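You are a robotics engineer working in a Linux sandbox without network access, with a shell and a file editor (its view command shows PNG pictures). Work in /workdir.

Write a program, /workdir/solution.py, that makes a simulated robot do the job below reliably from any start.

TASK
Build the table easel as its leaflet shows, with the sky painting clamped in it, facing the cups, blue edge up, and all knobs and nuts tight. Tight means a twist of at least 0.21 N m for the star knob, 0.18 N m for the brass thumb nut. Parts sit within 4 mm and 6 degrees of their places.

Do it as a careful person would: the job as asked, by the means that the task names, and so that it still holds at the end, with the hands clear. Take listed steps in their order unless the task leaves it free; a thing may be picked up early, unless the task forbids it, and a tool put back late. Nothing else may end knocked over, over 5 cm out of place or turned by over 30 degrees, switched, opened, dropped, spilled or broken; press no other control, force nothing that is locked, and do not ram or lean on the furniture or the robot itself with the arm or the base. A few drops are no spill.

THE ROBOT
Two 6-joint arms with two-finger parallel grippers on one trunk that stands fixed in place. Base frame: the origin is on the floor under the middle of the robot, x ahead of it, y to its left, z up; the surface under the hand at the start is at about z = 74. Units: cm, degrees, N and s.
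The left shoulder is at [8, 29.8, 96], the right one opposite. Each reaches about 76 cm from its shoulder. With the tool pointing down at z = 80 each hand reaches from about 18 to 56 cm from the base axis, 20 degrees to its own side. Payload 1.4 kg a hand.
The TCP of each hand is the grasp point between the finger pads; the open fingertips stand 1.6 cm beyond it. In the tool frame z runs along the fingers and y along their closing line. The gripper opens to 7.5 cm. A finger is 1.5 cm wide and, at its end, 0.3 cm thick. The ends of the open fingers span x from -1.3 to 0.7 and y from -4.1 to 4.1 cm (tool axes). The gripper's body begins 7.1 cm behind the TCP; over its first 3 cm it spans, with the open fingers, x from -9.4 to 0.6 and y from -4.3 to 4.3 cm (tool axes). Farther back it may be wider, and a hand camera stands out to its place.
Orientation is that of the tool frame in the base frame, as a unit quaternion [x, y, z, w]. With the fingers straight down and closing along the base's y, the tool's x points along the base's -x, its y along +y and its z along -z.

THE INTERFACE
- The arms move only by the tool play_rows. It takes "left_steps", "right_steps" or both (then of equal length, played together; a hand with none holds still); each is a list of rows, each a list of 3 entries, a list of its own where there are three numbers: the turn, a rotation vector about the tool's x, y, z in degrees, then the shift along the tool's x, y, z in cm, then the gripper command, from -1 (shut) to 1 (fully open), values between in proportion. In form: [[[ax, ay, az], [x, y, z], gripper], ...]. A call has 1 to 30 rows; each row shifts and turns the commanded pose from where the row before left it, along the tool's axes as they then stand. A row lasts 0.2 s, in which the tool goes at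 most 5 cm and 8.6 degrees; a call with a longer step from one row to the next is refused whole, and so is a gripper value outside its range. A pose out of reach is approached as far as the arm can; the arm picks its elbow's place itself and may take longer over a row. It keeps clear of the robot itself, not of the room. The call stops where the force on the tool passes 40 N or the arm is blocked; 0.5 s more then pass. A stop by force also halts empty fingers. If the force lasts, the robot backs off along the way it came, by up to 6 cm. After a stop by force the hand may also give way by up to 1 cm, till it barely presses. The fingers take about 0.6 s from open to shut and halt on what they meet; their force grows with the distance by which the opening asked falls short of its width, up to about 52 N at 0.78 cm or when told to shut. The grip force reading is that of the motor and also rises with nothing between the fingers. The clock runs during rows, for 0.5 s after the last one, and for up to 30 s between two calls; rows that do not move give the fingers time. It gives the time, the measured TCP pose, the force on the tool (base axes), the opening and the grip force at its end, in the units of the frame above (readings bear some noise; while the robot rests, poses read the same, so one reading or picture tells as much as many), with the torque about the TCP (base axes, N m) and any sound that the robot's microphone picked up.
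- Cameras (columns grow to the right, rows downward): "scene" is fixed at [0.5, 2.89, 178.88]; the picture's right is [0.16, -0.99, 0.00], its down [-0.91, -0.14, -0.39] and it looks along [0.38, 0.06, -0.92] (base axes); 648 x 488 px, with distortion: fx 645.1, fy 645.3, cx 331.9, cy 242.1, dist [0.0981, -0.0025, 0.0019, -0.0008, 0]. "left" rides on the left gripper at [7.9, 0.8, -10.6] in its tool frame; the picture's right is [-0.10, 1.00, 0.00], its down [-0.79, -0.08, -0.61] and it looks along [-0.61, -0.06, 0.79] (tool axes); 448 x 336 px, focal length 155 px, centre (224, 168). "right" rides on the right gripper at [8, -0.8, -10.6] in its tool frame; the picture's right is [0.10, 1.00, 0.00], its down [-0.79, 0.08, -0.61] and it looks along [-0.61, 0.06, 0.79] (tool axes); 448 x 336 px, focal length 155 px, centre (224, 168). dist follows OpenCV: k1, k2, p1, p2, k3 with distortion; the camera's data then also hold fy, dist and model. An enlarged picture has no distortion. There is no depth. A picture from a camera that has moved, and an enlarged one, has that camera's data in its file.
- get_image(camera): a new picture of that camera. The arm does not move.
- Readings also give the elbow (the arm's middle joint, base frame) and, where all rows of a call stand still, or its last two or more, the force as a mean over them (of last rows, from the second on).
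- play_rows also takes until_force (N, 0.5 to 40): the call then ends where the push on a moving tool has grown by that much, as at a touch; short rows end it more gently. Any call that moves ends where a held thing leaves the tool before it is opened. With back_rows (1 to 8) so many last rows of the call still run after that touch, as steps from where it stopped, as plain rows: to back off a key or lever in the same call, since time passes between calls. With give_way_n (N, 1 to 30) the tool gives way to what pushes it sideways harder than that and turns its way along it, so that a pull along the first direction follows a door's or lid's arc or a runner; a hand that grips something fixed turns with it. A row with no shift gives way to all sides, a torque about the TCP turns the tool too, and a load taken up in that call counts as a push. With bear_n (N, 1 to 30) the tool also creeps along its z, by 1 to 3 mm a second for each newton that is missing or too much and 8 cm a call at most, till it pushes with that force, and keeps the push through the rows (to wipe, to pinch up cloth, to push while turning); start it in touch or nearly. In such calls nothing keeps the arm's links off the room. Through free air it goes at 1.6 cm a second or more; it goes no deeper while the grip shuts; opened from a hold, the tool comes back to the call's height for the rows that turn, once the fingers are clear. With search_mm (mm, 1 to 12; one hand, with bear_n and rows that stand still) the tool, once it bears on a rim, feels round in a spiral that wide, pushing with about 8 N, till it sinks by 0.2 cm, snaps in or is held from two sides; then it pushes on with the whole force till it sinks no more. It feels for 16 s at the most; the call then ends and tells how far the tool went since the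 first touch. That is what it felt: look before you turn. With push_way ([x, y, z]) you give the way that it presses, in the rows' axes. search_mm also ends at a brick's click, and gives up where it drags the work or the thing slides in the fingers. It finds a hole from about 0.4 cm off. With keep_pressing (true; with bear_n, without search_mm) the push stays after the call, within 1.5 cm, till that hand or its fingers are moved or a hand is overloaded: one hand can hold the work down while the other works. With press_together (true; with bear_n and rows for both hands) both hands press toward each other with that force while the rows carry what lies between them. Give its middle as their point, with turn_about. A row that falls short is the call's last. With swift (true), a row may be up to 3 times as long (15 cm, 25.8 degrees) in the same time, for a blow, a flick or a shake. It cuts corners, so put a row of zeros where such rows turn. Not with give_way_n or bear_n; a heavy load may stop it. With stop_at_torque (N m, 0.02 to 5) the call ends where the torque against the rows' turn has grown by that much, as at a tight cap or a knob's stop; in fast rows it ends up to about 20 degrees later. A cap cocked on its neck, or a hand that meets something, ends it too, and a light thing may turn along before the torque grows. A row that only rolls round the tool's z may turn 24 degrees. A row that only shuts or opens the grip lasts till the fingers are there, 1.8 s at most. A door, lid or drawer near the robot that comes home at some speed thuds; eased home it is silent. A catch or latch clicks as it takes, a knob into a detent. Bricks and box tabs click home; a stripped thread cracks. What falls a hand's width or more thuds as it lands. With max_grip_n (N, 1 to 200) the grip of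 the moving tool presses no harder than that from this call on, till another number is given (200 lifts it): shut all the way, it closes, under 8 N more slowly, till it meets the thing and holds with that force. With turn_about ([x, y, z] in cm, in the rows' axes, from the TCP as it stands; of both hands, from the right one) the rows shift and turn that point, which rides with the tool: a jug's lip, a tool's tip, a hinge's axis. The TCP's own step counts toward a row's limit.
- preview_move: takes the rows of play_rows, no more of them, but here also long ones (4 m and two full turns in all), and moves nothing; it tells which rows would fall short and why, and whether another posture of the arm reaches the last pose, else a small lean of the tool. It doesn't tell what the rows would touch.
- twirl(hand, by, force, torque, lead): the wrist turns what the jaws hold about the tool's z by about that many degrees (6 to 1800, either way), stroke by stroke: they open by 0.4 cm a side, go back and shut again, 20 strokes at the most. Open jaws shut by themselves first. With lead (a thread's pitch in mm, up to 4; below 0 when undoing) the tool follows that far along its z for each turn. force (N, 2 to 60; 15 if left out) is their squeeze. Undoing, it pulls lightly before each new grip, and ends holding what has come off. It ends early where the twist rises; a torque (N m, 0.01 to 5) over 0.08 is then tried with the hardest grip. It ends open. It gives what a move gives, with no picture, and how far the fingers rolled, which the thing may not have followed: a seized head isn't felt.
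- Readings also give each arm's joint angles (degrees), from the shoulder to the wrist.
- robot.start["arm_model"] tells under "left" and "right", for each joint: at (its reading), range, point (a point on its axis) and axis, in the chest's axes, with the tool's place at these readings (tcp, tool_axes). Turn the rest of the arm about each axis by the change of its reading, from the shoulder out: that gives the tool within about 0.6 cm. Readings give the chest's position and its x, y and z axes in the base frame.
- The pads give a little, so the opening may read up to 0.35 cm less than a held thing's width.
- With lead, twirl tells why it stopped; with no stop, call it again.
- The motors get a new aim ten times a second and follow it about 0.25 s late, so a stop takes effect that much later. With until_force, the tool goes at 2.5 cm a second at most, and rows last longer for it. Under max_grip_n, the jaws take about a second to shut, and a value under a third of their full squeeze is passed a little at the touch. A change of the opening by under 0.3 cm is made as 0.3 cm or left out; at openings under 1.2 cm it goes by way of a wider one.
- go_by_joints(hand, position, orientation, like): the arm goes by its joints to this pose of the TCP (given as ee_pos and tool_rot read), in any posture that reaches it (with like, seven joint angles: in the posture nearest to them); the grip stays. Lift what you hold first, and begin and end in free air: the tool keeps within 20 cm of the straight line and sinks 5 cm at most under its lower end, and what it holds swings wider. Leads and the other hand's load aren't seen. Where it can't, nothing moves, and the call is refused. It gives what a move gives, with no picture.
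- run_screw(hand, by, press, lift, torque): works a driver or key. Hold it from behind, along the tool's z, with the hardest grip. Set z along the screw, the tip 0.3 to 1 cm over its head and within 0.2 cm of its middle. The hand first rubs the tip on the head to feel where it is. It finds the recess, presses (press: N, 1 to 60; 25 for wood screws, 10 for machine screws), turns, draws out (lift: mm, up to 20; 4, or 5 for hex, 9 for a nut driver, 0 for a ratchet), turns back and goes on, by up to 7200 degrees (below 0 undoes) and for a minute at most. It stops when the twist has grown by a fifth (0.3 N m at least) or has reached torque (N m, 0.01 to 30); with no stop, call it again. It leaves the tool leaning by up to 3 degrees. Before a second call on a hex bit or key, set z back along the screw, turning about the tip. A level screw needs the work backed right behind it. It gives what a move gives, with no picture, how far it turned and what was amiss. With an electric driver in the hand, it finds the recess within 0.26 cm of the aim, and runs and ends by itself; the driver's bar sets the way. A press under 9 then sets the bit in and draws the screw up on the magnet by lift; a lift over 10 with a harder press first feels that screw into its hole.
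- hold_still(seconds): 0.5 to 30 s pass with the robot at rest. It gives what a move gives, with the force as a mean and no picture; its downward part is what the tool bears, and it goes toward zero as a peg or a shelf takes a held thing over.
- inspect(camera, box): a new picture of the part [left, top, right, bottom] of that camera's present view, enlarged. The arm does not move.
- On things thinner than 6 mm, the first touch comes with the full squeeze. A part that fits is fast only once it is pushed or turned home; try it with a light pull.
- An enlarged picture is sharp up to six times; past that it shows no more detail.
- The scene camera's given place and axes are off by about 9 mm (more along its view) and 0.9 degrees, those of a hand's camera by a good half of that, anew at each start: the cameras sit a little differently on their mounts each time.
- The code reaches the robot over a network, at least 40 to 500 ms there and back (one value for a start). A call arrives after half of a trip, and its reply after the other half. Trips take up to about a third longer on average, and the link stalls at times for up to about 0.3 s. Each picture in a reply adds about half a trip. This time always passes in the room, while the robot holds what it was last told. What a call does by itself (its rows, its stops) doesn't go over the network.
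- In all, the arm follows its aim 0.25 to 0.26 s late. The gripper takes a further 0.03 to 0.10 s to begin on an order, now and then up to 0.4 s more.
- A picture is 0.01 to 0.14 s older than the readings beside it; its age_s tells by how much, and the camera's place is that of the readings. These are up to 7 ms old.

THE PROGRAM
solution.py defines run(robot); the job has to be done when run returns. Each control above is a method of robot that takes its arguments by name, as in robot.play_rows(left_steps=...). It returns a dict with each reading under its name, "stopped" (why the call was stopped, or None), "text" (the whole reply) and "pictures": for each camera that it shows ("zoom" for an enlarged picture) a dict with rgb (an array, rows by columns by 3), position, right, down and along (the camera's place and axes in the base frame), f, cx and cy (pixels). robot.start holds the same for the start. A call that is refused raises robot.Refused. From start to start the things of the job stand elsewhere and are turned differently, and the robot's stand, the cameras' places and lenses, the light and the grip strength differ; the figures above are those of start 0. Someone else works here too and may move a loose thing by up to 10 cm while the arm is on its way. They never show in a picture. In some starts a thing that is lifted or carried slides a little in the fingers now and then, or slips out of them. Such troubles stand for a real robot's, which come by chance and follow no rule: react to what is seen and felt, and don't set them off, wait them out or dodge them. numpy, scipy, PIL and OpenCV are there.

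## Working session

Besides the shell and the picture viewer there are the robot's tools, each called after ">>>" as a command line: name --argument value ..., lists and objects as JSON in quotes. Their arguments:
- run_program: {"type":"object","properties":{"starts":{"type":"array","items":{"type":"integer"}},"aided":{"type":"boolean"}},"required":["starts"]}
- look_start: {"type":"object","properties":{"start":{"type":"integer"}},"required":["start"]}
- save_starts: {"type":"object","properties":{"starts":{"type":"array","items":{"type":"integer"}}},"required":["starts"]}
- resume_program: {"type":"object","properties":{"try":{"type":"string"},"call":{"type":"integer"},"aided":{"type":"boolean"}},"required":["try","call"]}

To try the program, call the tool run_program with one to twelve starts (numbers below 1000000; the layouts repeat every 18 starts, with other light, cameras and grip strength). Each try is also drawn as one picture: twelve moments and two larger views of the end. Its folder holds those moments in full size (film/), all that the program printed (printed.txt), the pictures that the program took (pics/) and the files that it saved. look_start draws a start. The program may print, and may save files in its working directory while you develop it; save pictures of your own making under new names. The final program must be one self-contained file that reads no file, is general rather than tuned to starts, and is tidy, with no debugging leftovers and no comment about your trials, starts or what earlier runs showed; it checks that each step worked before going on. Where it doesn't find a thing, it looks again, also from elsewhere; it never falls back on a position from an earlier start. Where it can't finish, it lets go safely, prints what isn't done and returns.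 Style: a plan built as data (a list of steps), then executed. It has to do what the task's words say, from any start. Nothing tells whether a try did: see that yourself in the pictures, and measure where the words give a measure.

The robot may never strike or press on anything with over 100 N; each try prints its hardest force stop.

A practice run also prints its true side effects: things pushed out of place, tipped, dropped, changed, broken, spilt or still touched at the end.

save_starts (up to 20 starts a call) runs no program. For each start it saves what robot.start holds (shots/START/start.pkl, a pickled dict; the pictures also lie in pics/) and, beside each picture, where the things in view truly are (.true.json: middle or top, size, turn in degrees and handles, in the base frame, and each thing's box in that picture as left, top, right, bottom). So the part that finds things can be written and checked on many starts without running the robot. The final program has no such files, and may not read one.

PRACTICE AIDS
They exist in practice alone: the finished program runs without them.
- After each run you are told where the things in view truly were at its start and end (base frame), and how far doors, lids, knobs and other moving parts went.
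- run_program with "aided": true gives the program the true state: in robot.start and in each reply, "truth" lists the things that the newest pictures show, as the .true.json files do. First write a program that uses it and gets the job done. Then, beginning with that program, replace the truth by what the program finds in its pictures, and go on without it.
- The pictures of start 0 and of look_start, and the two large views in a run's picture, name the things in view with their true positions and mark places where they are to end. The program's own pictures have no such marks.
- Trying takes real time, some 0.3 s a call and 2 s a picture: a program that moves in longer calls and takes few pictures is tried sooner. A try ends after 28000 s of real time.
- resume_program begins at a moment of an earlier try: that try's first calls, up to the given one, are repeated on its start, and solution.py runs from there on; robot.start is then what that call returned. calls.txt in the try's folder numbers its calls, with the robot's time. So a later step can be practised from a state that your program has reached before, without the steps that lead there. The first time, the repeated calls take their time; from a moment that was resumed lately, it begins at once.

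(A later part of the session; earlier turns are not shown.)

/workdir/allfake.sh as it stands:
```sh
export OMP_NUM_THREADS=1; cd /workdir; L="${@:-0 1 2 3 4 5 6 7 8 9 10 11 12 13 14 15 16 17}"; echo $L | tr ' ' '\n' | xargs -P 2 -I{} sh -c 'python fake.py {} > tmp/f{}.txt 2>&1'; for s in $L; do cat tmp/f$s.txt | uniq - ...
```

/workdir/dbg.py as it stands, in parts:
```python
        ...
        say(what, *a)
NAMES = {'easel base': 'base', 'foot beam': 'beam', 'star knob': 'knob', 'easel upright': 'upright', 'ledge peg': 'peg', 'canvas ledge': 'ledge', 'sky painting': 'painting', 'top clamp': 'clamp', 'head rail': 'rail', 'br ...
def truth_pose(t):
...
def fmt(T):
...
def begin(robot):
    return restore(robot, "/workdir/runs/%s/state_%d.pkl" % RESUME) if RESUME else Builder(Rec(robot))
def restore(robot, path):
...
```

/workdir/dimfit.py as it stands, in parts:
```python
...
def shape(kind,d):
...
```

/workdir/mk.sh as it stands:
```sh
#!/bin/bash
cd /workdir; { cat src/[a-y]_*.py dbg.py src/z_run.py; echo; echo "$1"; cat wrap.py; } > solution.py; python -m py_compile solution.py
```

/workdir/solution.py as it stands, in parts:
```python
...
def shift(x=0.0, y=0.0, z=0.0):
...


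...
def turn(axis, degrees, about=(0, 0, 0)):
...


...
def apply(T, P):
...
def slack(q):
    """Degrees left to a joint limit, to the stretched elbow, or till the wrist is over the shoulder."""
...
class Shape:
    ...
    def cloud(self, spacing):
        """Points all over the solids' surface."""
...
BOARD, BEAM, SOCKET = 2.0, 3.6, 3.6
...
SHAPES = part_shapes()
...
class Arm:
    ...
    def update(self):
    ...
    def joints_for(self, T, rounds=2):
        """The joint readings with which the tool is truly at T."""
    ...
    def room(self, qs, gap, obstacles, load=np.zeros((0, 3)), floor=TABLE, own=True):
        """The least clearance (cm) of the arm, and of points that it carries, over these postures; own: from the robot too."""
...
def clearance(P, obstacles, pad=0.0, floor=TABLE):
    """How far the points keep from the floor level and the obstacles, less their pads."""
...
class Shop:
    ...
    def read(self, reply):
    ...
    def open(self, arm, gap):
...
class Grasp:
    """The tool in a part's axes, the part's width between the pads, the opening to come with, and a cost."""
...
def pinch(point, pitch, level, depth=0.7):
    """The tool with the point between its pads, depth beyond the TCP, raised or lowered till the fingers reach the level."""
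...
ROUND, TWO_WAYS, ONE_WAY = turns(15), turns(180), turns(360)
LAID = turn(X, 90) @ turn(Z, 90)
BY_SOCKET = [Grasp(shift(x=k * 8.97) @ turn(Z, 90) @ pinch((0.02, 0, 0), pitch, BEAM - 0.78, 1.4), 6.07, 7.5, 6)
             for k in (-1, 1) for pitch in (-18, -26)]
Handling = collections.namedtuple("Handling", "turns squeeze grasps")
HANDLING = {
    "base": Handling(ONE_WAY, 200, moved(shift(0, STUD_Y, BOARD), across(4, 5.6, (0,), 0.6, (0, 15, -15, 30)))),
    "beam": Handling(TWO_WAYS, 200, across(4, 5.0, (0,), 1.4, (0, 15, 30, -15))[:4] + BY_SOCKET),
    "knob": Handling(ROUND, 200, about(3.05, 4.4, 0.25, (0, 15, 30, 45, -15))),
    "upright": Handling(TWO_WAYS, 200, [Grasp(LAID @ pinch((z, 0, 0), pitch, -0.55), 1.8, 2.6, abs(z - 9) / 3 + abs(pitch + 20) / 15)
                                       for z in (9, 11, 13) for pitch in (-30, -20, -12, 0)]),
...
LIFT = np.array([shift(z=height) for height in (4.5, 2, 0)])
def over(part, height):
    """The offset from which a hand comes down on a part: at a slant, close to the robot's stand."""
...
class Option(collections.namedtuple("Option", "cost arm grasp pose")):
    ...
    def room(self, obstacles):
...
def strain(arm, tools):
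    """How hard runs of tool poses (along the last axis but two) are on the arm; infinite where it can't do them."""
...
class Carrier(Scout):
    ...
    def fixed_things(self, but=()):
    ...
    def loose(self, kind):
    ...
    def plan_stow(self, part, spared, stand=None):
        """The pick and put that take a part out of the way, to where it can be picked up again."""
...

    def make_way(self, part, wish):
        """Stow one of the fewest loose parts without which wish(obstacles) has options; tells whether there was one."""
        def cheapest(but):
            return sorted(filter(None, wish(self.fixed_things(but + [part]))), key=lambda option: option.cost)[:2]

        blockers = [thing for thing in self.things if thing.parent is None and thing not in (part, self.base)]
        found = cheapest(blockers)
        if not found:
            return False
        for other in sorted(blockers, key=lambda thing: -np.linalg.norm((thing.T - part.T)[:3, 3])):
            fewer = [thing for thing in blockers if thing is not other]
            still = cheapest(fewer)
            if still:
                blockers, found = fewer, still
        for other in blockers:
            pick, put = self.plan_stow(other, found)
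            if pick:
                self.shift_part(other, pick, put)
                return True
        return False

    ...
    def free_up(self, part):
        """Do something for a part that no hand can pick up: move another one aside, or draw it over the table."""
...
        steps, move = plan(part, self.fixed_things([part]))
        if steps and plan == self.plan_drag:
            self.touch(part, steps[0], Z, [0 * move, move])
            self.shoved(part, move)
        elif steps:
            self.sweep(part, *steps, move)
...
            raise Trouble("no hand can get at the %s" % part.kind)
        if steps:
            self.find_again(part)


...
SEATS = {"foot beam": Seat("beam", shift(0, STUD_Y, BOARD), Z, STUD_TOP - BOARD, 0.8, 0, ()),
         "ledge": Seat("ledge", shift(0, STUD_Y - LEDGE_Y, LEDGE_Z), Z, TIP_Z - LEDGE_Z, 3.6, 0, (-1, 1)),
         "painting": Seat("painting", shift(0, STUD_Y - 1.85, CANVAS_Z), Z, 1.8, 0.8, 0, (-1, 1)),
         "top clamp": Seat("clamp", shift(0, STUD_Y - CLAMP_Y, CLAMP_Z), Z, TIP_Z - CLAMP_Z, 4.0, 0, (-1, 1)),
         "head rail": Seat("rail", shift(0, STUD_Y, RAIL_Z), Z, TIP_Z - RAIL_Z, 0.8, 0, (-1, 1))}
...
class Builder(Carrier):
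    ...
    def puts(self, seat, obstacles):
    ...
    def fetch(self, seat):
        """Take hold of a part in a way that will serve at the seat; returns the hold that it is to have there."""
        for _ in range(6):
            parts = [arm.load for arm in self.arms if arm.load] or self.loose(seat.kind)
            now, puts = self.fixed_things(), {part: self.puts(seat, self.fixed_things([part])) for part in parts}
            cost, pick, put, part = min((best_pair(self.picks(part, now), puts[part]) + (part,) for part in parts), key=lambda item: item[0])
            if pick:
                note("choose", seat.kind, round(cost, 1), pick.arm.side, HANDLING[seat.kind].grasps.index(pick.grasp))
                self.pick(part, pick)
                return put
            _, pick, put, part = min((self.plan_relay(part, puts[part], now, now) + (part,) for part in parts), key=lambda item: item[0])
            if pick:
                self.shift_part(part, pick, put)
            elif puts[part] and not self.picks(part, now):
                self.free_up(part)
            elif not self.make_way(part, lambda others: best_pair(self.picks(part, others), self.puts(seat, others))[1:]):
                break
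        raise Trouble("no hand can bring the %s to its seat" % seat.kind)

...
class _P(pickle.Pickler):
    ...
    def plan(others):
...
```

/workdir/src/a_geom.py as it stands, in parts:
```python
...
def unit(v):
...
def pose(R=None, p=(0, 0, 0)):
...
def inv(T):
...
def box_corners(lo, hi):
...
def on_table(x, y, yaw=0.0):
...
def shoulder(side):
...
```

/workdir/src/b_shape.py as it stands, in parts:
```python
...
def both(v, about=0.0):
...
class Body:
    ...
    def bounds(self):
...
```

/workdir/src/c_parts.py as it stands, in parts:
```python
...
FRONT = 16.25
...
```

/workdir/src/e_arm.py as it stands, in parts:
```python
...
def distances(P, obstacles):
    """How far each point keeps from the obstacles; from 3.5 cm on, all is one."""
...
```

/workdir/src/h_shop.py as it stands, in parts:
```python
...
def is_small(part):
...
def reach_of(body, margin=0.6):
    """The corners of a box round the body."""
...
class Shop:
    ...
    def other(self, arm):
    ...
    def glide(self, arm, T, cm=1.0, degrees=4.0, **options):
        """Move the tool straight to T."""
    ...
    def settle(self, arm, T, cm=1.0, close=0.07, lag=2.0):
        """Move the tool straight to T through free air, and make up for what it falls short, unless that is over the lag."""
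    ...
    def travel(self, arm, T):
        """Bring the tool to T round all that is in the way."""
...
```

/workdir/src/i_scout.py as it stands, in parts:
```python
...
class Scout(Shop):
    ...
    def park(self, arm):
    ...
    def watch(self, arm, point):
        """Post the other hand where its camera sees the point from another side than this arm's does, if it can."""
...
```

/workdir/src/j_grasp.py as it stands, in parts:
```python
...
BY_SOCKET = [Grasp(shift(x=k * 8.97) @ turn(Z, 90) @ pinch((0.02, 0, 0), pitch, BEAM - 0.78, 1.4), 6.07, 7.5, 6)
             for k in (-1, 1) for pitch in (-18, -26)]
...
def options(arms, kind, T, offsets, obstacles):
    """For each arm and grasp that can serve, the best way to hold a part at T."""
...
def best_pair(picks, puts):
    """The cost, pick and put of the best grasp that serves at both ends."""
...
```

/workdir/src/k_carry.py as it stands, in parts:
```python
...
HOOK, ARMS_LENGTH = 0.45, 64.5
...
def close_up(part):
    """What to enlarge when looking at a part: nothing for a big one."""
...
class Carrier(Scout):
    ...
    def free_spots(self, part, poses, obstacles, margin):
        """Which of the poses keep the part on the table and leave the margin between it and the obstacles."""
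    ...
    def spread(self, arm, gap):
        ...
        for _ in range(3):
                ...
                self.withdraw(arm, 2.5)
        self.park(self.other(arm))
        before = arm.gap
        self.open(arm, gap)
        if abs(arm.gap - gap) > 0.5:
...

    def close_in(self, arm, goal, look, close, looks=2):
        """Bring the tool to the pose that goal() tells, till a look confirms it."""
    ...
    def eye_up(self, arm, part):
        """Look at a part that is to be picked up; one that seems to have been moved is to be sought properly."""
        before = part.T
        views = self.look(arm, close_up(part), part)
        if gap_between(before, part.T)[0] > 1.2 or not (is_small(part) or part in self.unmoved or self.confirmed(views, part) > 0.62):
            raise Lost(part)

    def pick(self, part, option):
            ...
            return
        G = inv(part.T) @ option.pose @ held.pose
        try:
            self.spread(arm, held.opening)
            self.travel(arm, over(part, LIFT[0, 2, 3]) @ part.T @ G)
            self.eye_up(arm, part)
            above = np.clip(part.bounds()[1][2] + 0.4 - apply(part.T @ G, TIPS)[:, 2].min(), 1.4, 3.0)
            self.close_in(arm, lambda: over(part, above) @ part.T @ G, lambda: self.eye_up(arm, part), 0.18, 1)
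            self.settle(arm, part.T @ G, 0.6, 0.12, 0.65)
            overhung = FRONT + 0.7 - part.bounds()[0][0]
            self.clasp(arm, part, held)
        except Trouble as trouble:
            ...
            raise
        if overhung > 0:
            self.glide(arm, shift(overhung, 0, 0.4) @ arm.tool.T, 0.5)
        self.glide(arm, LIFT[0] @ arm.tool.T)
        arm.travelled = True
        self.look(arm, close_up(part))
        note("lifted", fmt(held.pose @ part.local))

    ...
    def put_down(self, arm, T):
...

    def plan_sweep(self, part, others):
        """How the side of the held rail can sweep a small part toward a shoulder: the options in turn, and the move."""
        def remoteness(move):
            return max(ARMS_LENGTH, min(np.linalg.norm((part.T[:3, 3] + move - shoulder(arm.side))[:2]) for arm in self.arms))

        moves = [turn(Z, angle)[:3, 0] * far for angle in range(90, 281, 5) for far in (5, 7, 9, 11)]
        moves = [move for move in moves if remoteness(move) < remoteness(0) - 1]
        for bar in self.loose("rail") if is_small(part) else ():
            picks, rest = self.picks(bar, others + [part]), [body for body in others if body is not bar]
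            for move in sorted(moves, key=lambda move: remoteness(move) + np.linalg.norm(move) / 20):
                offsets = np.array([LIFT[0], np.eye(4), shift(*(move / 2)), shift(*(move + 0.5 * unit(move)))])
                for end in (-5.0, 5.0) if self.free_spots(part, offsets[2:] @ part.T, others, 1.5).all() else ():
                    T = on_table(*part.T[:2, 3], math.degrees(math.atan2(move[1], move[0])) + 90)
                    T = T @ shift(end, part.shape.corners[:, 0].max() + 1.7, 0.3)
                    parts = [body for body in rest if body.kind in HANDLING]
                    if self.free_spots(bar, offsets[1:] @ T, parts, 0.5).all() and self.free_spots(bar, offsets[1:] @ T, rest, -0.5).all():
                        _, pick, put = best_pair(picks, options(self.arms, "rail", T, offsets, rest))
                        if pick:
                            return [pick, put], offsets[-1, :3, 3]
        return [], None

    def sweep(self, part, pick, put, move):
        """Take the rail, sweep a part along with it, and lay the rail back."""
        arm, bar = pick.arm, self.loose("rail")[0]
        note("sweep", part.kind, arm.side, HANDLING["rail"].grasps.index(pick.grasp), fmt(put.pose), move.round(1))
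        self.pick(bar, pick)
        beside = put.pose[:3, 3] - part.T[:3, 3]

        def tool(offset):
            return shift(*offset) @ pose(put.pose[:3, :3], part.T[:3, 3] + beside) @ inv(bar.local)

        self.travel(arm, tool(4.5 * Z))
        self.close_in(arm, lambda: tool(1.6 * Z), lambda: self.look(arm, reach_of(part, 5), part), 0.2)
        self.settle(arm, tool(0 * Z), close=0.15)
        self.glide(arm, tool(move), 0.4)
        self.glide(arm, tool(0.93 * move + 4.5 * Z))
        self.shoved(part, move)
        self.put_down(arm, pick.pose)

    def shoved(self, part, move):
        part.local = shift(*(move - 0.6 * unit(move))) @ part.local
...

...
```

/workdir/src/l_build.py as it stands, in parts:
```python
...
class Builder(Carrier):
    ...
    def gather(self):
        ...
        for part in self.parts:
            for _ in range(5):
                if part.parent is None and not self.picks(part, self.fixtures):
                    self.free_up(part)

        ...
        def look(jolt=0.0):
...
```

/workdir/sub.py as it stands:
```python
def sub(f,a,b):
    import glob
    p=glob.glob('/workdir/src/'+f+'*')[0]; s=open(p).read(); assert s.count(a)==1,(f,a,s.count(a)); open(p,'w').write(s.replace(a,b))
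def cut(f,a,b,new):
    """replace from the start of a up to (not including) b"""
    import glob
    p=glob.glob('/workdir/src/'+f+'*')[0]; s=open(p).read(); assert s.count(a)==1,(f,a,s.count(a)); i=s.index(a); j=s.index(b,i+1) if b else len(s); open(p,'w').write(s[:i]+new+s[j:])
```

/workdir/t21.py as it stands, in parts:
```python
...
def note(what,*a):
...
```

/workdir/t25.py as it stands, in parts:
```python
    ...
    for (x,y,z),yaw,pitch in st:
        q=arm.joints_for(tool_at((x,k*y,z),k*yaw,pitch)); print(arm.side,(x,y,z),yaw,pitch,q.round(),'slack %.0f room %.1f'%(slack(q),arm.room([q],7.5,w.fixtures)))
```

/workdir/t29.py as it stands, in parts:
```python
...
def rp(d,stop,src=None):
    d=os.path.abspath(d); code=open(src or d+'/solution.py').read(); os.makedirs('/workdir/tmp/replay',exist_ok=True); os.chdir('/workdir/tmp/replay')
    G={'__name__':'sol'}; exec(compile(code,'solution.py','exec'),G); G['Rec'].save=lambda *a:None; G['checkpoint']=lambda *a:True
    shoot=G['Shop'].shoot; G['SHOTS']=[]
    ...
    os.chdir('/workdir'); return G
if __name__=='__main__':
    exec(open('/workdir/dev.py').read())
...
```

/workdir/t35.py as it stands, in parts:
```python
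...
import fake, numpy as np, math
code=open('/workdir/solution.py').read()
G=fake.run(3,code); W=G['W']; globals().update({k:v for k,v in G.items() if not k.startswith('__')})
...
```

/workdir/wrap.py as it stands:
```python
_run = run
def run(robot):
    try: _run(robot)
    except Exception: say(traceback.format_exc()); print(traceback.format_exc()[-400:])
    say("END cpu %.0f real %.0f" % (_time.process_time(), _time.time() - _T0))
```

View /workdir/tmp/a.png

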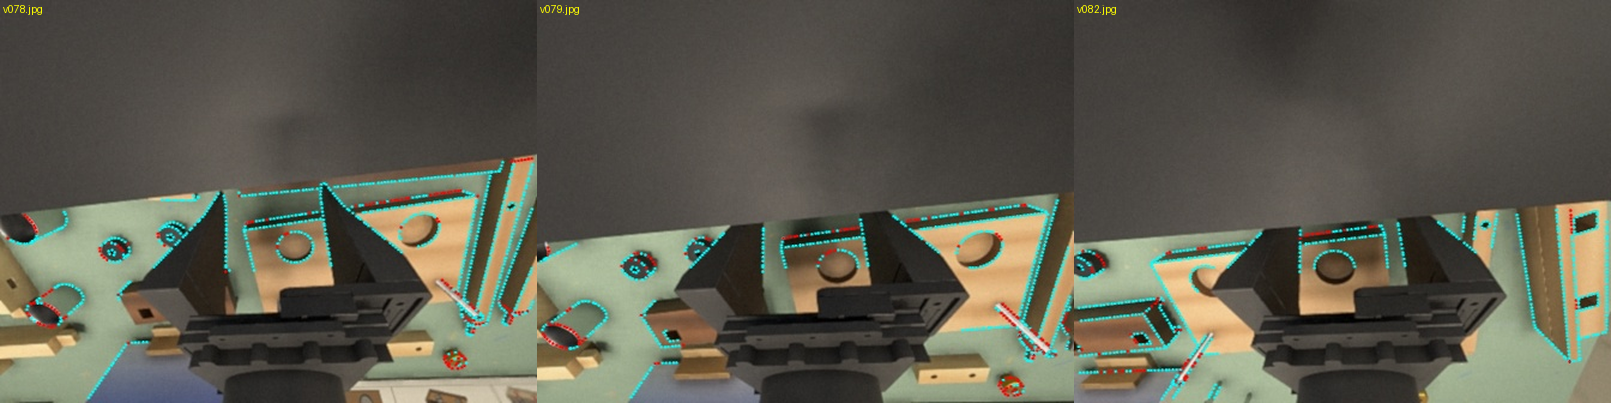

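```bash
cd /workdir && cat t29.py | head -30; tail -12 dbg.py; cat > ed4.py <<'EOF'
exec(open('sub.py').read())
sub('j_','''BY_SOCKET = [Grasp(shift(x=k * 8.97) @ turn(Z, 90) @ pinch((0.02, 0, 0), pitch, BEAM - 0.78, 1.4), 6.07, 7.5, 6)
             for k in (-1, 1) for pitch in (-18, -26)]''','''BY_SOCKET = [Grasp(shift(x=k * 8.97) @ turn(Z, 90) @ pinch((0.02, 0, 0), pitch, BEAM - 0.8 - pitch / 60, 1.4), 6.07, 7.5, 3 - pitch / 5)
             for k in (-1, 1) for pitch in (-10, -14, -18, -24)]''')
EOF
python ed4.py; ./mk.sh; cat > t36.py <<'EOF'
import sys,os,pickle,numpy as np,builtins
os.chdir('/workdir/tmp')
G={'__name__':'sol'}; exec(compile(open('/workdir/solution.py').read(),'solution.py','exec'),G); builtins._G=G
globals().update({k:v for k,v in G.items() if not k.startswith('__')})
def load(run,k):
    class U(pickle.Unpickler):
        def persistent_load(self,p): return None if p=='robot' else SHAPES[p]
    return U(open('/workdir/runs/%s/state_%d.pkl'%(run,k),'rb')).load()[1]
if __name__=='__main__':
  for run in ('037_start72','037_start61','037_start65'):
    W=load(run,1); part=W.loose('beam')[0]; print(run,fmt(part.T),fmt(W.fixtures[0].T))
    offsets = np.array([over(part, lift[2, 3]) for lift in LIFT]); obs=W.fixed_things([part]); puts=W.puts(SEATS['foot beam'],obs)
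    for arm in W.arms:
        for i,g in list(enumerate(HANDLING['beam'].grasps))[4:]:
            for T in TWO_WAYS:
                qs=[arm.joints_for(o@part.T@T@g.pose,1) for o in offsets]
                if slack(np.array(qs)).min()>-5: print(arm.side,i,(part.T@T@g.pose)[:3,3].round(1),'slack %.0f'%slack(np.array(qs)).min(),'own',[round(arm.room([q],7.5,[]),2) for q in qs],'stand %.2f'%arm.room(qs,7.5,W.fixtures[:1],own=False),'all %.2f'%arm.room(qs,7.5,obs,own=False),'strain %.1f'%strain(arm,offsets@part.T@T@g.pose),(arm,g) in puts)
EOF
python t36.py
```

```text
import sys
sys.argv=sys.argv
from replay import *
import numpy as np
def rp(d,stop,src=None):
    d=os.path.abspath(d); code=open(src or d+'/solution.py').read(); os.makedirs('/workdir/tmp/replay',exist_ok=True); os.chdir('/workdir/tmp/replay')
    G={'__name__':'sol'}; exec(compile(code,'solution.py','exec'),G); G['Rec'].save=lambda *a:None; G['checkpoint']=lambda *a:True
    shoot=G['Shop'].shoot; G['SHOTS']=[]
    def keep(self,*a,**k): G['W']=self; v=shoot(self,*a,**k); G['SHOTS']=G['SHOTS'][-5:]+[v]; return v
    G['Shop'].shoot=keep
    return G
import pickle,builtins
def load(G,d,k,robot):
    builtins._G=G
    class U(pickle.Unpickler):
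        def persistent_load(self,k): return robot if k=='robot' else G['SHAPES'][k]
    return U(open('%s/state_%d.pkl'%(d,k),'rb')).load()
def resume(run,k,stop,src=None,patch=None):
    """replay run from step k till call stop"""
    d='/workdir/runs/'+run; G=rp(d,stop,src); R=Replay(d,10**9)
    import re; n0=int(re.search(r'#(\d+)',open(d+'/log.txt').read())[1]); R.n=n0
    c,w=load(G,d,k,R)
    while R.n<c: pickle.load(R.f); R.n+=1
    R.stop=stop; G['_C'][0]=c; G['W']=w
    if patch: patch(G)
    try:
        for step in G['PLAN'][k:]: G['attempt'](w,step)
    except End: pass
    os.chdir('/workdir'); return G
if __name__=='__main__':
    return True
def begin(robot):
    return restore(robot, "/workdir/runs/%s/state_%d.pkl" % RESUME) if RESUME else Builder(Rec(robot))
def restore(robot, path):
    import builtins; builtins._G = globals()
    rec = Rec(robot)
    class U(pickle.Unpickler):
        def persistent_load(self, k): return rec if k == "robot" else SHAPES[k]
    _C[0], w = U(open(path, "rb")).load()
    return w
def truths(w, kind):
    return [(t["centre"], t["yaw"], t["tilt"]) for t in w.reply.get("truth", []) if NAMES.get(t["name"]) in (kind, "base")]
037_start72 [17.77 13.77 74.  ] [ 0.   0.  87.5] [ 0.13 -0.02  0.12] [ 0.   0.  -0.9]
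left 4 [17.   4.8 78.4] slack 12 own [np.float64(-1.45), np.float64(-3.4), np.float64(-3.68)] stand -3.61 all -3.61 strain 2.9 True
left 4 [18.5 22.7 78.4] slack 32 own [np.float64(1.32), np.float64(0.54), np.float64(0.24)] stand 0.94 all 0.56 strain 0.1 True
left 5 [16.9  4.8 78.5] slack 14 own [np.float64(-1.62), np.float64(-3.7), np.float64(-3.69)] stand -3.61 all -3.61 strain 2.3 False
left 5 [18.6 22.7 78.5] slack 35 own [np.float64(1.37), np.float64(0.59), np.float64(0.31)] stand 1.06 all 0.39 strain 0.1 False
left 6 [16.8  4.8 78.5] slack 17 own [np.float64(-2.23), np.float64(-3.69), np.float64(-3.69)] stand -3.65 all -3.65 strain 1.8 False
left 6 [18.7 22.7 78.5] slack 31 own [np.float64(1.44), np.float64(0.66), np.float64(0.31)] stand 1.19 all 0.18 strain 0.1 False
left 7 [16.7  4.8 78.6] slack 20 own [np.float64(-3.19), np.float64(-3.7), np.float64(-3.7)] stand -3.65 all -3.65 strain 1.3 False
left 7 [18.8 22.7 78.6] slack 26 own [np.float64(1.54), np.float64(0.77), np.float64(0.18)] stand 1.14 all -0.16 strain 0.1 False
left 8 [17.7  4.8 78.4] slack 34 own [np.float64(1.89), np.float64(1.15), np.float64(0.85)] stand 0.58 all 0.58 strain 0.3 True
left 9 [17.8  4.8 78.5] slack 31 own [np.float64(1.89), np.float64(1.15), np.float64(0.79)] stand 0.61 all 0.61 strain 0.4 False
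left 10 [17.9  4.8 78.5] slack 28 own [np.float64(1.9), np.float64(1.16), np.float64(0.69)] stand 0.73 all 0.73 strain 0.4 False
left 11 [18.1  4.8 78.6] slack 22 own [np.float64(1.93), np.float64(1.19), np.float64(0.6)] stand 0.89 all 0.89 strain 0.4 False
right 4 [17.   4.8 78.4] slack 24 own [np.float64(-2.44), np.float64(-3.69), np.float64(-3.7)] stand -3.58 all -3.58 strain 1.1 False
right 5 [16.9  4.8 78.5] slack 25 own [np.float64(-2.58), np.float64(-3.7), np.float64(-3.69)] stand -3.64 all -3.64 strain 0.9 True
right 6 [16.8  4.8 78.5] slack 27 own [np.float64(-2.75), np.float64(-3.68), np.float64(-3.7)] stand -3.67 all -3.67 strain 0.8 True
right 7 [16.7  4.8 78.6] slack 30 own [np.float64(-3.03), np.float64(-3.68), np.float64(-3.7)] stand -3.64 all -3.64 strain 0.7 True
right 8 [17.7  4.8 78.4] slack 38 own [np.float64(-0.01), np.float64(-0.61), np.float64(-0.87)] stand 0.59 all 0.59 strain 0.4 False
right 9 [17.8  4.8 78.5] slack 36 own [np.float64(0.0), np.float64(-0.58), np.float64(-0.75)] stand 0.62 all 0.62 strain 0.4 False
right 10 [17.9  4.8 78.5] slack 33 own [np.float64(0.02), np.float64(-0.61), np.float64(-0.6)] stand 0.74 all 0.74 strain 0.5 False
right 11 [18.1  4.8 78.6] slack 29 own [np.float64(0.02), np.float64(-0.55), np.float64(-0.38)] stand 0.89 all 0.89 strain 0.9 False
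037_start61 [18.32 20.71 74.  ] [ 0.   0.  88.5] [ 0.7  -0.08 -0.01] [ 0.   0.  -0.6]
left 4 [17.7 11.8 78.4] slack 9 own [np.float64(-1.86), np.float64(-3.44), np.float64(-3.7)] stand -3.65 all -3.65 strain 4.6 True
left 4 [18.9 29.7 78.4] slack 29 own [np.float64(0.81), np.float64(0.04), np.float64(-0.2)] stand 0.82 all 0.82 strain 0.1 True
left 5 [17.6 11.8 78.5] slack 12 own [np.float64(-1.99), np.float64(-3.69), np.float64(-3.7)] stand -3.62 all -3.62 strain 3.5 True
left 5 [19.  29.7 78.5] slack 33 own [np.float64(0.9), np.float64(0.12), np.float64(-0.01)] stand 0.94 all 0.94 strain 0.0 True
left 6 [17.5 11.8 78.5] slack 15 own [np.float64(-2.32), np.float64(-3.68), np.float64(-3.7)] stand -3.62 all -3.62 strain 2.6 True
left 6 [19.1 29.7 78.5] slack 31 own [np.float64(0.99), np.float64(0.22), np.float64(0.08)] stand 1.05 all 1.05 strain 0.0 True
left 7 [17.4 11.8 78.6] slack 17 own [np.float64(-3.28), np.float64(-3.69), np.float64(-3.69)] stand -3.67 all -3.67 strain 2.0 False
left 7 [19.2 29.7 78.6] slack 27 own [np.float64(1.16), np.float64(0.4), np.float64(-0.06)] stand 1.03 all 1.03 strain 0.0 False
left 8 [18.5 11.7 78.4] slack 37 own [np.float64(1.18), np.float64(0.44), np.float64(0.18)] stand 0.53 all 0.53 strain 0.3 True
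left 9 [18.5 11.7 78.5] slack 34 own [np.float64(1.21), np.float64(0.46), np.float64(0.3)] stand 0.65 all 0.65 strain 0.3 True
left 10 [18.6 11.7 78.5] slack 30 own [np.float64(1.26), np.float64(0.51), np.float64(0.26)] stand 0.78 all 0.78 strain 0.3 True
left 11 [18.8 11.7 78.6] slack 25 own [np.float64(1.36), np.float64(0.6), np.float64(0.13)] stand 0.87 all 0.87 strain 0.3 False
right 4 [17.7 11.8 78.4] slack 19 own [np.float64(-2.09), np.float64(-3.66), np.float64(-3.7)] stand -3.65 all -3.65 strain 1.2 False
right 5 [17.6 11.8 78.5] slack 21 own [np.float64(-2.33), np.float64(-3.68), np.float64(-3.69)] stand -3.62 all -3.62 strain 1.0 False
right 6 [17.5 11.8 78.5] slack 22 own [np.float64(-2.63), np.float64(-3.69), np.float64(-3.7)] stand -3.61 all -3.61 strain 0.9 False
right 7 [17.4 11.8 78.6] slack 24 own [np.float64(-3.14), np.float64(-3.69), np.float64(-3.66)] stand -3.67 all -3.67 strain 0.8 False
right 8 [18.5 11.7 78.4] slack 21 own [np.float64(0.94), np.float64(0.19), np.float64(0.02)] stand 0.56 all 0.56 strain 0.9 False
right 9 [18.5 11.7 78.5] slack 18 own [np.float64(0.98), np.float64(0.23), np.float64(0.04)] stand 0.69 all 0.69 strain 1.4 False
right 10 [18.6 11.7 78.5] slack 15 own [np.float64(1.01), np.float64(0.26), np.float64(0.11)] stand 0.82 all 0.82 strain 2.1 False
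right 11 [18.8 11.7 78.6] slack 9 own [np.float64(1.07), np.float64(0.32), np.float64(0.26)] stand 0.84 all 0.84 strain 3.7 False
037_start65 [17.7  13.16 74.  ] [ 0.   0.  91.9] [-0.    0.15  0.44] [0.  0.  0.1]
left 4 [17.6  4.2 78.4] slack 20 own [np.float64(-1.79), np.float64(-3.6), np.float64(-3.68)] stand -3.61 all -3.61 strain 1.9 True
left 4 [17.8 22.1 78.4] slack 26 own [np.float64(1.42), np.float64(0.68), np.float64(0.39)] stand 0.75 all 0.75 strain 0.2 True
left 5 [17.5  4.2 78.5] slack 22 own [np.float64(-2.0), np.float64(-3.69), np.float64(-3.7)] stand -3.65 all -3.65 strain 1.5 True
left 5 [17.9 22.1 78.5] slack 29 own [np.float64(1.41), np.float64(0.67), np.float64(0.42)] stand 0.83 all 0.83 strain 0.2 True
left 6 [17.5  4.2 78.5] slack 24 own [np.float64(-2.28), np.float64(-3.69), np.float64(-3.7)] stand -3.64 all -3.64 strain 1.2 True
left 6 [17.9 22.1 78.5] slack 33 own [np.float64(1.4), np.float64(0.67), np.float64(0.54)] stand 0.91 all 0.89 strain 0.2 True
left 7 [17.3  4.2 78.6] slack 28 own [np.float64(-3.19), np.float64(-3.69), np.float64(-3.68)] stand -3.67 all -3.67 strain 0.9 True
left 7 [18.1 22.2 78.6] slack 36 own [np.float64(1.39), np.float64(0.66), np.float64(0.56)] stand 1.05 all 0.95 strain 0.2 True
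left 8 [17.  22.1 78.4] slack -1 own [np.float64(-2.29), np.float64(-3.7), np.float64(-3.7)] stand -3.62 all -3.62 strain inf False
left 8 [18.4  4.2 78.4] slack 42 own [np.float64(2.35), np.float64(1.61), np.float64(1.17)] stand 1.23 all 1.23 strain 0.4 False
left 9 [16.9 22.1 78.5] slack -2 own [np.float64(-2.49), np.float64(-3.69), np.float64(-3.7)] stand -3.65 all -3.65 strain inf False
left 9 [18.5  4.2 78.5] slack 39 own [np.float64(2.35), np.float64(1.61), np.float64(1.27)] stand 1.32 all 1.32 strain 0.4 False
left 10 [16.9 22.1 78.5] slack -3 own [np.float64(-2.67), np.float64(-3.7), np.float64(-3.7)] stand -3.64 all -3.64 strain inf False
left 10 [18.5  4.2 78.5] slack 36 own [np.float64(2.35), np.float64(1.61), np.float64(1.36)] stand 1.37 all 1.37 strain 0.4 False
left 11 [16.7 22.1 78.6] slack -3 own [np.float64(-3.35), np.float64(-3.7), np.float64(-3.7)] stand -3.67 all -3.67 strain inf False
left 11 [18.7  4.2 78.6] slack 32 own [np.float64(2.35), np.float64(1.61), np.float64(1.36)] stand 1.52 all 1.52 strain 0.4 False
right 4 [17.6  4.2 78.4] slack 12 own [np.float64(-1.83), np.float64(-3.68), np.float64(-3.7)] stand -3.62 all -3.62 strain 2.2 False
right 5 [17.5  4.2 78.5] slack 14 own [np.float64(-2.03), np.float64(-3.66), np.float64(-3.7)] stand -3.66 all -3.66 strain 1.8 False
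right 6 [17.5  4.2 78.5] slack 16 own [np.float64(-2.24), np.float64(-3.69), np.float64(-3.7)] stand -3.65 all -3.65 strain 1.5 False
right 7 [17.3  4.2 78.6] slack 18 own [np.float64(-2.72), np.float64(-3.69), np.float64(-3.7)] stand -3.66 all -3.66 strain 1.2 False
right 8 [17.  22.1 78.4] slack 3 own [np.float64(-2.08), np.float64(-3.66), np.float64(-3.7)] stand -3.62 all -3.62 strain 4.4 False
right 8 [18.4  4.2 78.4] slack 32 own [np.float64(1.42), np.float64(0.67), np.float64(0.34)] stand 1.16 all 1.16 strain 0.4 False
right 9 [16.9 22.1 78.5] slack 7 own [np.float64(-2.23), np.float64(-3.62), np.float64(-3.7)] stand -3.66 all -3.66 strain 3.4 False
right 9 [18.5  4.2 78.5] slack 29 own [np.float64(1.41), np.float64(0.66), np.float64(0.36)] stand 1.29 all 1.29 strain 0.4 False
right 10 [16.9 22.1 78.5] slack 10 own [np.float64(-2.36), np.float64(-3.69), np.float64(-3.7)] stand -3.65 all -3.65 strain 2.7 False
right 10 [18.5  4.2 78.5] slack 26 own [np.float64(1.4), np.float64(0.65), np.float64(0.45)] stand 1.31 all 1.31 strain 0.6 False
right 11 [16.7 22.1 78.6] slack 14 own [np.float64(-2.69), np.float64(-3.68), np.float64(-3.69)] stand -3.67 all -3.67 strain 2.2 False
right 11 [18.7  4.2 78.6] slack 21 own [np.float64(1.38), np.float64(0.64), np.float64(0.58)] stand 1.46 all 1.46 strain 1.2 False
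```

```bash
cd /workdir && sed -n 1,200p src/f_plan.py | grep -n "margin" ; cat > ed4.py <<'EOF'
exec(open('sub.py').read())
cut('k_','    def plan_sweep(self','    def shoved(self','''    def plan_sweep(self, part, others):
        """How the side of the held rail can sweep a small part toward a shoulder: the options in turn, and the move."""
        def remoteness(move):
            return max(ARMS_LENGTH, min(np.linalg.norm((part.T[:3, 3] + move - shoulder(arm.side))[:2]) for arm in self.arms))

        moves = [turn(Z, angle)[:3, 0] * far for angle in range(80, 286, 5) for far in (5, 7, 9, 11)]
        moves = [move for move in moves if remoteness(move) < remoteness(0) - 0.3]
        for bar in self.loose("rail") if is_small(part) else ():
            picks, rest = self.picks(bar, others + [part]), [body for body in others if body is not bar]
            # The map of the clutter errs on the safe side, so for want of better the rail may start within its fringe.
            for start in (rest, [body for body in rest if body.kind != "clutter"]):
                for move, end in itertools.product(sorted(moves, key=lambda move: remoteness(move) + np.linalg.norm(move) / 20), (-5.2, 5.2)):
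                    offsets = np.array([LIFT[0], np.eye(4), shift(*(3.5 * unit(move))), shift(*(move + 0.4 * unit(move)))])
                    T = on_table(*part.T[:2, 3], math.degrees(math.atan2(move[1], move[0])) + 90)
                    T = T @ shift(end, part.shape.corners[:, 0].max() + 1.6, 0.3)
                    if (self.free_spots(part, offsets[2:] @ part.T, others, 1.5).all() and self.free_spots(bar, T[None], start, 0.4).all()
                            and self.free_spots(bar, offsets[2:] @ T, rest, 0.4).all()):
                        _, pick, put = best_pair(picks, options(self.arms, "rail", T, offsets, rest))
                        if pick:
                            return [pick, put], offsets[-1, :3, 3]
        return [], None

    def sweep(self, part, pick, put, move):
        """Take the rail, sweep a part along with it, and lay the rail back."""
        def tool(offset):
            return shift(*offset) @ pose(put.pose[:3, :3], part.T[:3, 3] + beside) @ inv(bar.local)

        arm, bar, beside = pick.arm, self.loose("rail")[0], (put.pose - part.T)[:3, 3]
        note("sweep", part.kind, arm.side, HANDLING["rail"].grasps.index(pick.grasp), fmt(put.pose), move.round(1))
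        self.pick(bar, pick)
        self.travel(arm, tool(3 * Z + 4 * unit(beside - (beside @ unit(move)) * unit(move))))
        self.look(arm, reach_of(part, 5), part)
        self.close_in(arm, lambda: tool(1.7 * Z), lambda: self.look(arm, reach_of(part, 5), part), 0.15)
        self.settle(arm, tool(0 * Z), close=0.15)
        self.glide(arm, tool(move), 0.4)
        self.glide(arm, tool(0.93 * move + 4.5 * Z))
        self.shoved(part, move)
        self.put_down(arm, pick.pose)

''')
sub('k_','''        before = part.T
        views = self.look(arm, close_up(part), part)
''','''        before = part.T
        views = self.look(arm, close_up(part), part, afar=box_corners(*both(7, arm.tool.T[:3, 3])) if self.other(arm).watching else None)
''')
sub('k_','''            self.eye_up(arm, part)
            above =''','''            if overhung > 0:
                self.watch(arm, (part.T @ G)[:3, 3])
            self.eye_up(arm, part)
            above =''')
sub('k_','''            overhung = FRONT + 0.7 - part.bounds()[0][0]
''','')
sub('k_','''        G = inv(part.T) @ option.pose @ held.pose
''','''        G = inv(part.T) @ option.pose @ held.pose
        overhung = FRONT + 1.0 - part.bounds()[0][0] if (part.T @ G)[0, 3] < FRONT + 5 else 0
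''')
sub('k_','0.6, 0.12, 0.65)','0.6, 0.12, 0.9 if held in BY_SOCKET else 0.65)')
sub('k_','''        note("lifted"''','''        self.park(self.other(arm))
        note("lifted"''')
EOF
python ed4.py; cat > bench2.py <<'EOF'
PLAN = [("survey",), ("mount", "foot beam"), ("gather",), ("mount", "left cup"), ("mount", "right cup"), ("stand_clear",)]
TRIES = 3
EOF
./mk.sh "$(cat bench2.py)"; K='TROUBLE|Error|File|LIMIT|touch|shift|sweep|choose beam|choose cup' N=22 ./allfake.sh 3 0 7 11
```

```text
20:def find_way(arm, goal, obstacles, rng, margin):
21:    """Postures that lead from the present one to the goal and keep the margin, or as much of it as the ends do."""
28:        needs = np.array([min([margin] + [room + 0.07 * max(0, np.abs((q - end) * JOINT_PACE).max() - 2) for end, room in ends])
65:        if slack(q) < 3 or arm.room([q], gap, obstacles, load) < margin:
Not done: ('gather',) no hand can get at the nut
== 3 24s sim 204 pics 36 calls 65
  10 #2 choose beam 1.0 left 0
  51 #17 sweep knob right 15 [ 71.59 -11.99  74.3 ] [ 0.  0. 50.] [-4.1  3.5  0. ]
 114 #36 shift painting right 8 [ 54. -21.  74.] [  0.   0. 180.]
 145 #47 sweep knob left 14 [65.93  2.35 74.3 ] [  0.   0. -30.] [-2.7 -4.7  0. ]
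 204 #65 TROUBLE gather no hand can get at the nut
done
== 0 8s sim 186 pics 62 calls 58
  10 #2 choose beam 7.2 left 4
  65 #21 choose cup 1.2 right 1
 116 #37 choose cup 4.2 left 5
done
== 7 104s sim 326 pics 99 calls 113
  11 #2 choose beam 7.4 left 8
  69 #22 shift painting right 6 [ 48. -12.  74.] [  -0.   -0. -165.]
 107 #34 shift knob right 0 [24.  3. 74.] [ 0.  0. 75.]
 134 #45 shift knob left 0 [24.  3. 74.] [  0.   0. -60.]
 218 #81 choose cup 1.6 left 0
 262 #95 choose cup 2.7 left 4
done
== 11 30s sim 247 pics 70 calls 78
  11 #2 choose beam 7.8 left 4
  66 #21 shift painting left 5 [ 54. -15.  74.] [  0.   0. -30.]
  95 #32 touch rail right [ 16.99 -10.38  75.94] [  91.2 -118.9  -43.3] [[0.0, -0.0, 0.0], [4.5, -2.1, 0.0]]
 124 #40 choose cup 1.1 right 0
 165 #55 choose cup 3.7 right 5
```

```bash
cd /workdir && cat > ed4.py <<'EOF'
exec(open('sub.py').read())
sub('k_','def make_way(self, part, wish):','def make_way(self, part, wish, site):')
sub('k_','"""Stow one of the fewest loose parts without which wish(obstacles) has options; tells whether there was one."""','"""Stow, off the site, one of the fewest loose parts without which wish(obstacles) has options; tells whether it did."""')
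sub('k_','pick, put = self.plan_stow(other, found)','pick, put = self.plan_stow(other, found, site)')
sub('k_','''        elif not (self.make_way(part, lambda others: self.picks(part, others).values())
                  or self.make_way(part, lambda others: plan(part, others)[0])):''','''        elif not (self.make_way(part, lambda others: self.picks(part, others).values(), site)
                  or self.make_way(part, lambda others: plan(part, others)[0], site)):''')
sub('k_','''        plan = self.plan_drag if part.T[0, 3] < 40 else self.plan_sweep
''','''        plan, site = self.plan_drag if part.T[0, 3] < 40 else self.plan_sweep, on_table(*part.T[:2, 3], 90)
''')
sub('l_','self.puts(seat, others))[1:]):','self.puts(seat, others))[1:], None):')
EOF
python ed4.py; ./mk.sh "$(cat bench2.py)"; cat > t34.py <<'EOF'
import os,sys,pickle,time
os.environ['UPTO']=sys.argv[3]; os.environ['K']='TROUBLE'
import fake, numpy as np, math
code=open('/workdir/solution.py').read()
s=int(sys.argv[1]); kind=sys.argv[2]
G=fake.run(s,code); W=G['W']; globals().update({k:v for k,v in G.items() if not k.startswith('__')})
part=max(W.loose(kind),key=lambda p:abs(p.T[0,3]-40))
self=W
others=W.fixed_things([t for t in W.things if t.parent is None and t is not W.base])
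bar=self.loose('rail')[0]
picks, rest = self.picks(bar, others), [body for body in others if body is not bar]
for a in (270,275,280,285,290):
      for far in (5,7,9,11):
        move=turn(Z,a)[:3,0]*far
        offsets = np.array([LIFT[0], np.eye(4), shift(*(3.5 * unit(move))), shift(*(move + 0.4 * unit(move)))])
        for end in (-5.2,):
            T = on_table(*part.T[:2, 3], a + 90)@ shift(end, part.shape.corners[:, 0].max() + 1.6, 0.3)
            print(a,far,round(min(np.linalg.norm((part.T[:3, 3] + move - shoulder(arm.side))[:2]) for arm in self.arms),1),[round(clearance(apply(o@T,bar.shape.cloud(1.0)),rest,floor=0),1) for o in offsets[1:]],[[(k[0].side,HANDLING['rail'].grasps.index(k[1])) for k in options(self.arms, "rail", T, offsets, r)] for r in (rest,[])])
EOF
python t34.py 3 nut 1
```

```text
done
== 3 0s sim 51 pics 13 calls 17

270 5 71.7 [-0.5, 3.0, 3.5] [[], [('left', 15)]]
270 7 71.0 [-0.5, 3.0, 3.5] [[], [('left', 15)]]
270 9 70.3 [-0.5, 3.0, 3.5] [[], []]
270 11 69.7 [-0.5, 3.0, 3.5] [[], []]
275 5 72.1 [-0.6, 2.9, 3.5] [[], [('left', 15), ('right', 15)]]
275 7 71.5 [-0.6, 2.9, 3.5] [[], [('right', 15)]]
275 9 71.0 [-0.6, 2.9, 3.5] [[], [('right', 15)]]
275 11 70.6 [-0.6, 2.9, 3.5] [[], [('right', 15)]]
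280 5 72.5 [-0.7, 2.8, 3.5] [[('right', 15)], [('right', 15)]]
280 7 72.1 [-0.7, 2.8, 3.5] [[('right', 15)], [('right', 15)]]
280 9 71.8 [-0.7, 2.8, 3.5] [[], [('right', 15)]]
280 11 71.5 [-0.7, 2.8, 3.5] [[], [('right', 15)]]
285 5 73.0 [-0.7, 2.7, 3.5] [[('right', 7), ('right', 15)], [('right', 7), ('right', 15)]]
285 7 72.7 [-0.7, 2.7, 3.5] [[], [('right', 7), ('right', 15)]]
285 9 72.6 [-0.7, 2.7, 3.5] [[], [('right', 7), ('right', 15)]]
285 11 72.5 [-0.7, 2.7, 3.5] [[], [('right', 7), ('right', 15)]]
290 5 73.4 [-0.7, 2.6, 3.5] [[], [('right', 7), ('right', 15)]]
290 7 73.4 [-0.7, 2.6, 3.5] [[], [('right', 7), ('right', 15)]]
290 9 73.4 [-0.7, 2.6, 3.5] [[], [('right', 7), ('right', 15)]]
290 11 73.5 [-0.7, 2.6, 3.5] [[], [('right', 7), ('right', 15)]]
```

```bash
cd /workdir && cat > ed4.py <<'EOF'
exec(open('sub.py').read())
sub('k_','''        moves = [turn(Z, angle)[:3, 0] * far for angle in range(80, 286, 5) for far in (5, 7, 9, 11)]
        moves = [move for move in moves if remoteness(move) < remoteness(0) - 0.3]
''','''        moves = sorted((turn(Z, angle)[:3, 0] * far for angle in range(80, 286, 5) for far in (5, 7, 9, 11)),
                       key=lambda move: remoteness(move) + np.linalg.norm(move) / 20)
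''')
sub('k_','''            # The map of the clutter errs on the safe side, so for want of better the rail may start within its fringe.
            for start in (rest, [body for body in rest if body.kind != "clutter"]):
                for move, end in itertools.product(sorted(moves, key=lambda move: remoteness(move) + np.linalg.norm(move) / 20), (-5.2, 5.2)):
''','''            # The map of the clutter errs on the safe side; to get a part away from it, the rail may start within its fringe.
            cramped = distances(part.T[None, :3, 3] + Z, self.fixtures[1:])[0] < 3.5
            for start, gain in [(rest, 0.5)] + cramped * [([body for body in rest if body.kind != "clutter"], -0.5)]:
                for move, end in itertools.product([move for move in moves if remoteness(move) < remoteness(0) - gain], (-5.2, 5.2)):
''')
sub('k_','distances(part.T[None, :3, 3] + Z, self.fixtures[1:])[0] < 3.5','not self.free_spots(part, part.T[None], self.fixtures[1:], 3.4)[0]')
sub('l_','for _ in range(5):\n                if part.parent is None','for _ in range(8):\n                if part.parent is None')
EOF
python ed4.py; ./mk.sh "$(cat bench2.py)";  K='TROUBLE|Error|File|LIMIT|touch|shift|sweep|choose beam|choose cup' N=22 ./allfake.sh 3 7
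```

```text
done
== 3 28s sim 517 pics 114 calls 162
  10 #2 choose beam 1.0 left 0
  51 #17 sweep knob right 15 [ 71.59 -11.99  74.3 ] [ 0.  0. 50.] [-4.1  3.5  0. ]
 114 #36 shift painting right 8 [ 54. -21.  74.] [  0.   0. 180.]
 145 #47 sweep knob left 14 [65.93  2.35 74.3 ] [  0.   0. -30.] [-2.7 -4.7  0. ]
 204 #65 sweep nut right 15 [66.89  3.69 74.3 ] [ 0.  0. 10.] [ 1.3 -7.3  0. ]
 266 #83 shift knob right 3 [39. -6. 74.] [ 0.  0. 30.]
 296 #94 sweep nut right 15 [68.76 -1.61 74.3 ] [ 0.  0. -5.] [ -1.  -11.4   0. ]
 350 #111 sweep nut right 15 [ 69.25 -10.89  74.3 ] [  0.   0. -25.] [-2.3 -4.9  0. ]
 398 #127 choose cup 1.0 left 1
 451 #143 choose cup 3.0 right 3
done
== 7 60s sim 296 pics 71 calls 90
  11 #2 choose beam 7.4 left 8
  69 #22 shift painting right 6 [ 48. -12.  74.] [  -0.   -0. -165.]
 107 #34 shift knob left 0 [42.  6. 74.] [  0.   0. -60.]
 143 #46 touch rail right [17.19 -3.27 75.94] [  76.4 -132.4  -48.2] [[0.0, 0.0, 0.0], [5.0, 0.0, 0.0]]
 174 #55 choose cup 1.6 left 0
 232 #72 choose cup 2.7 left 4
```

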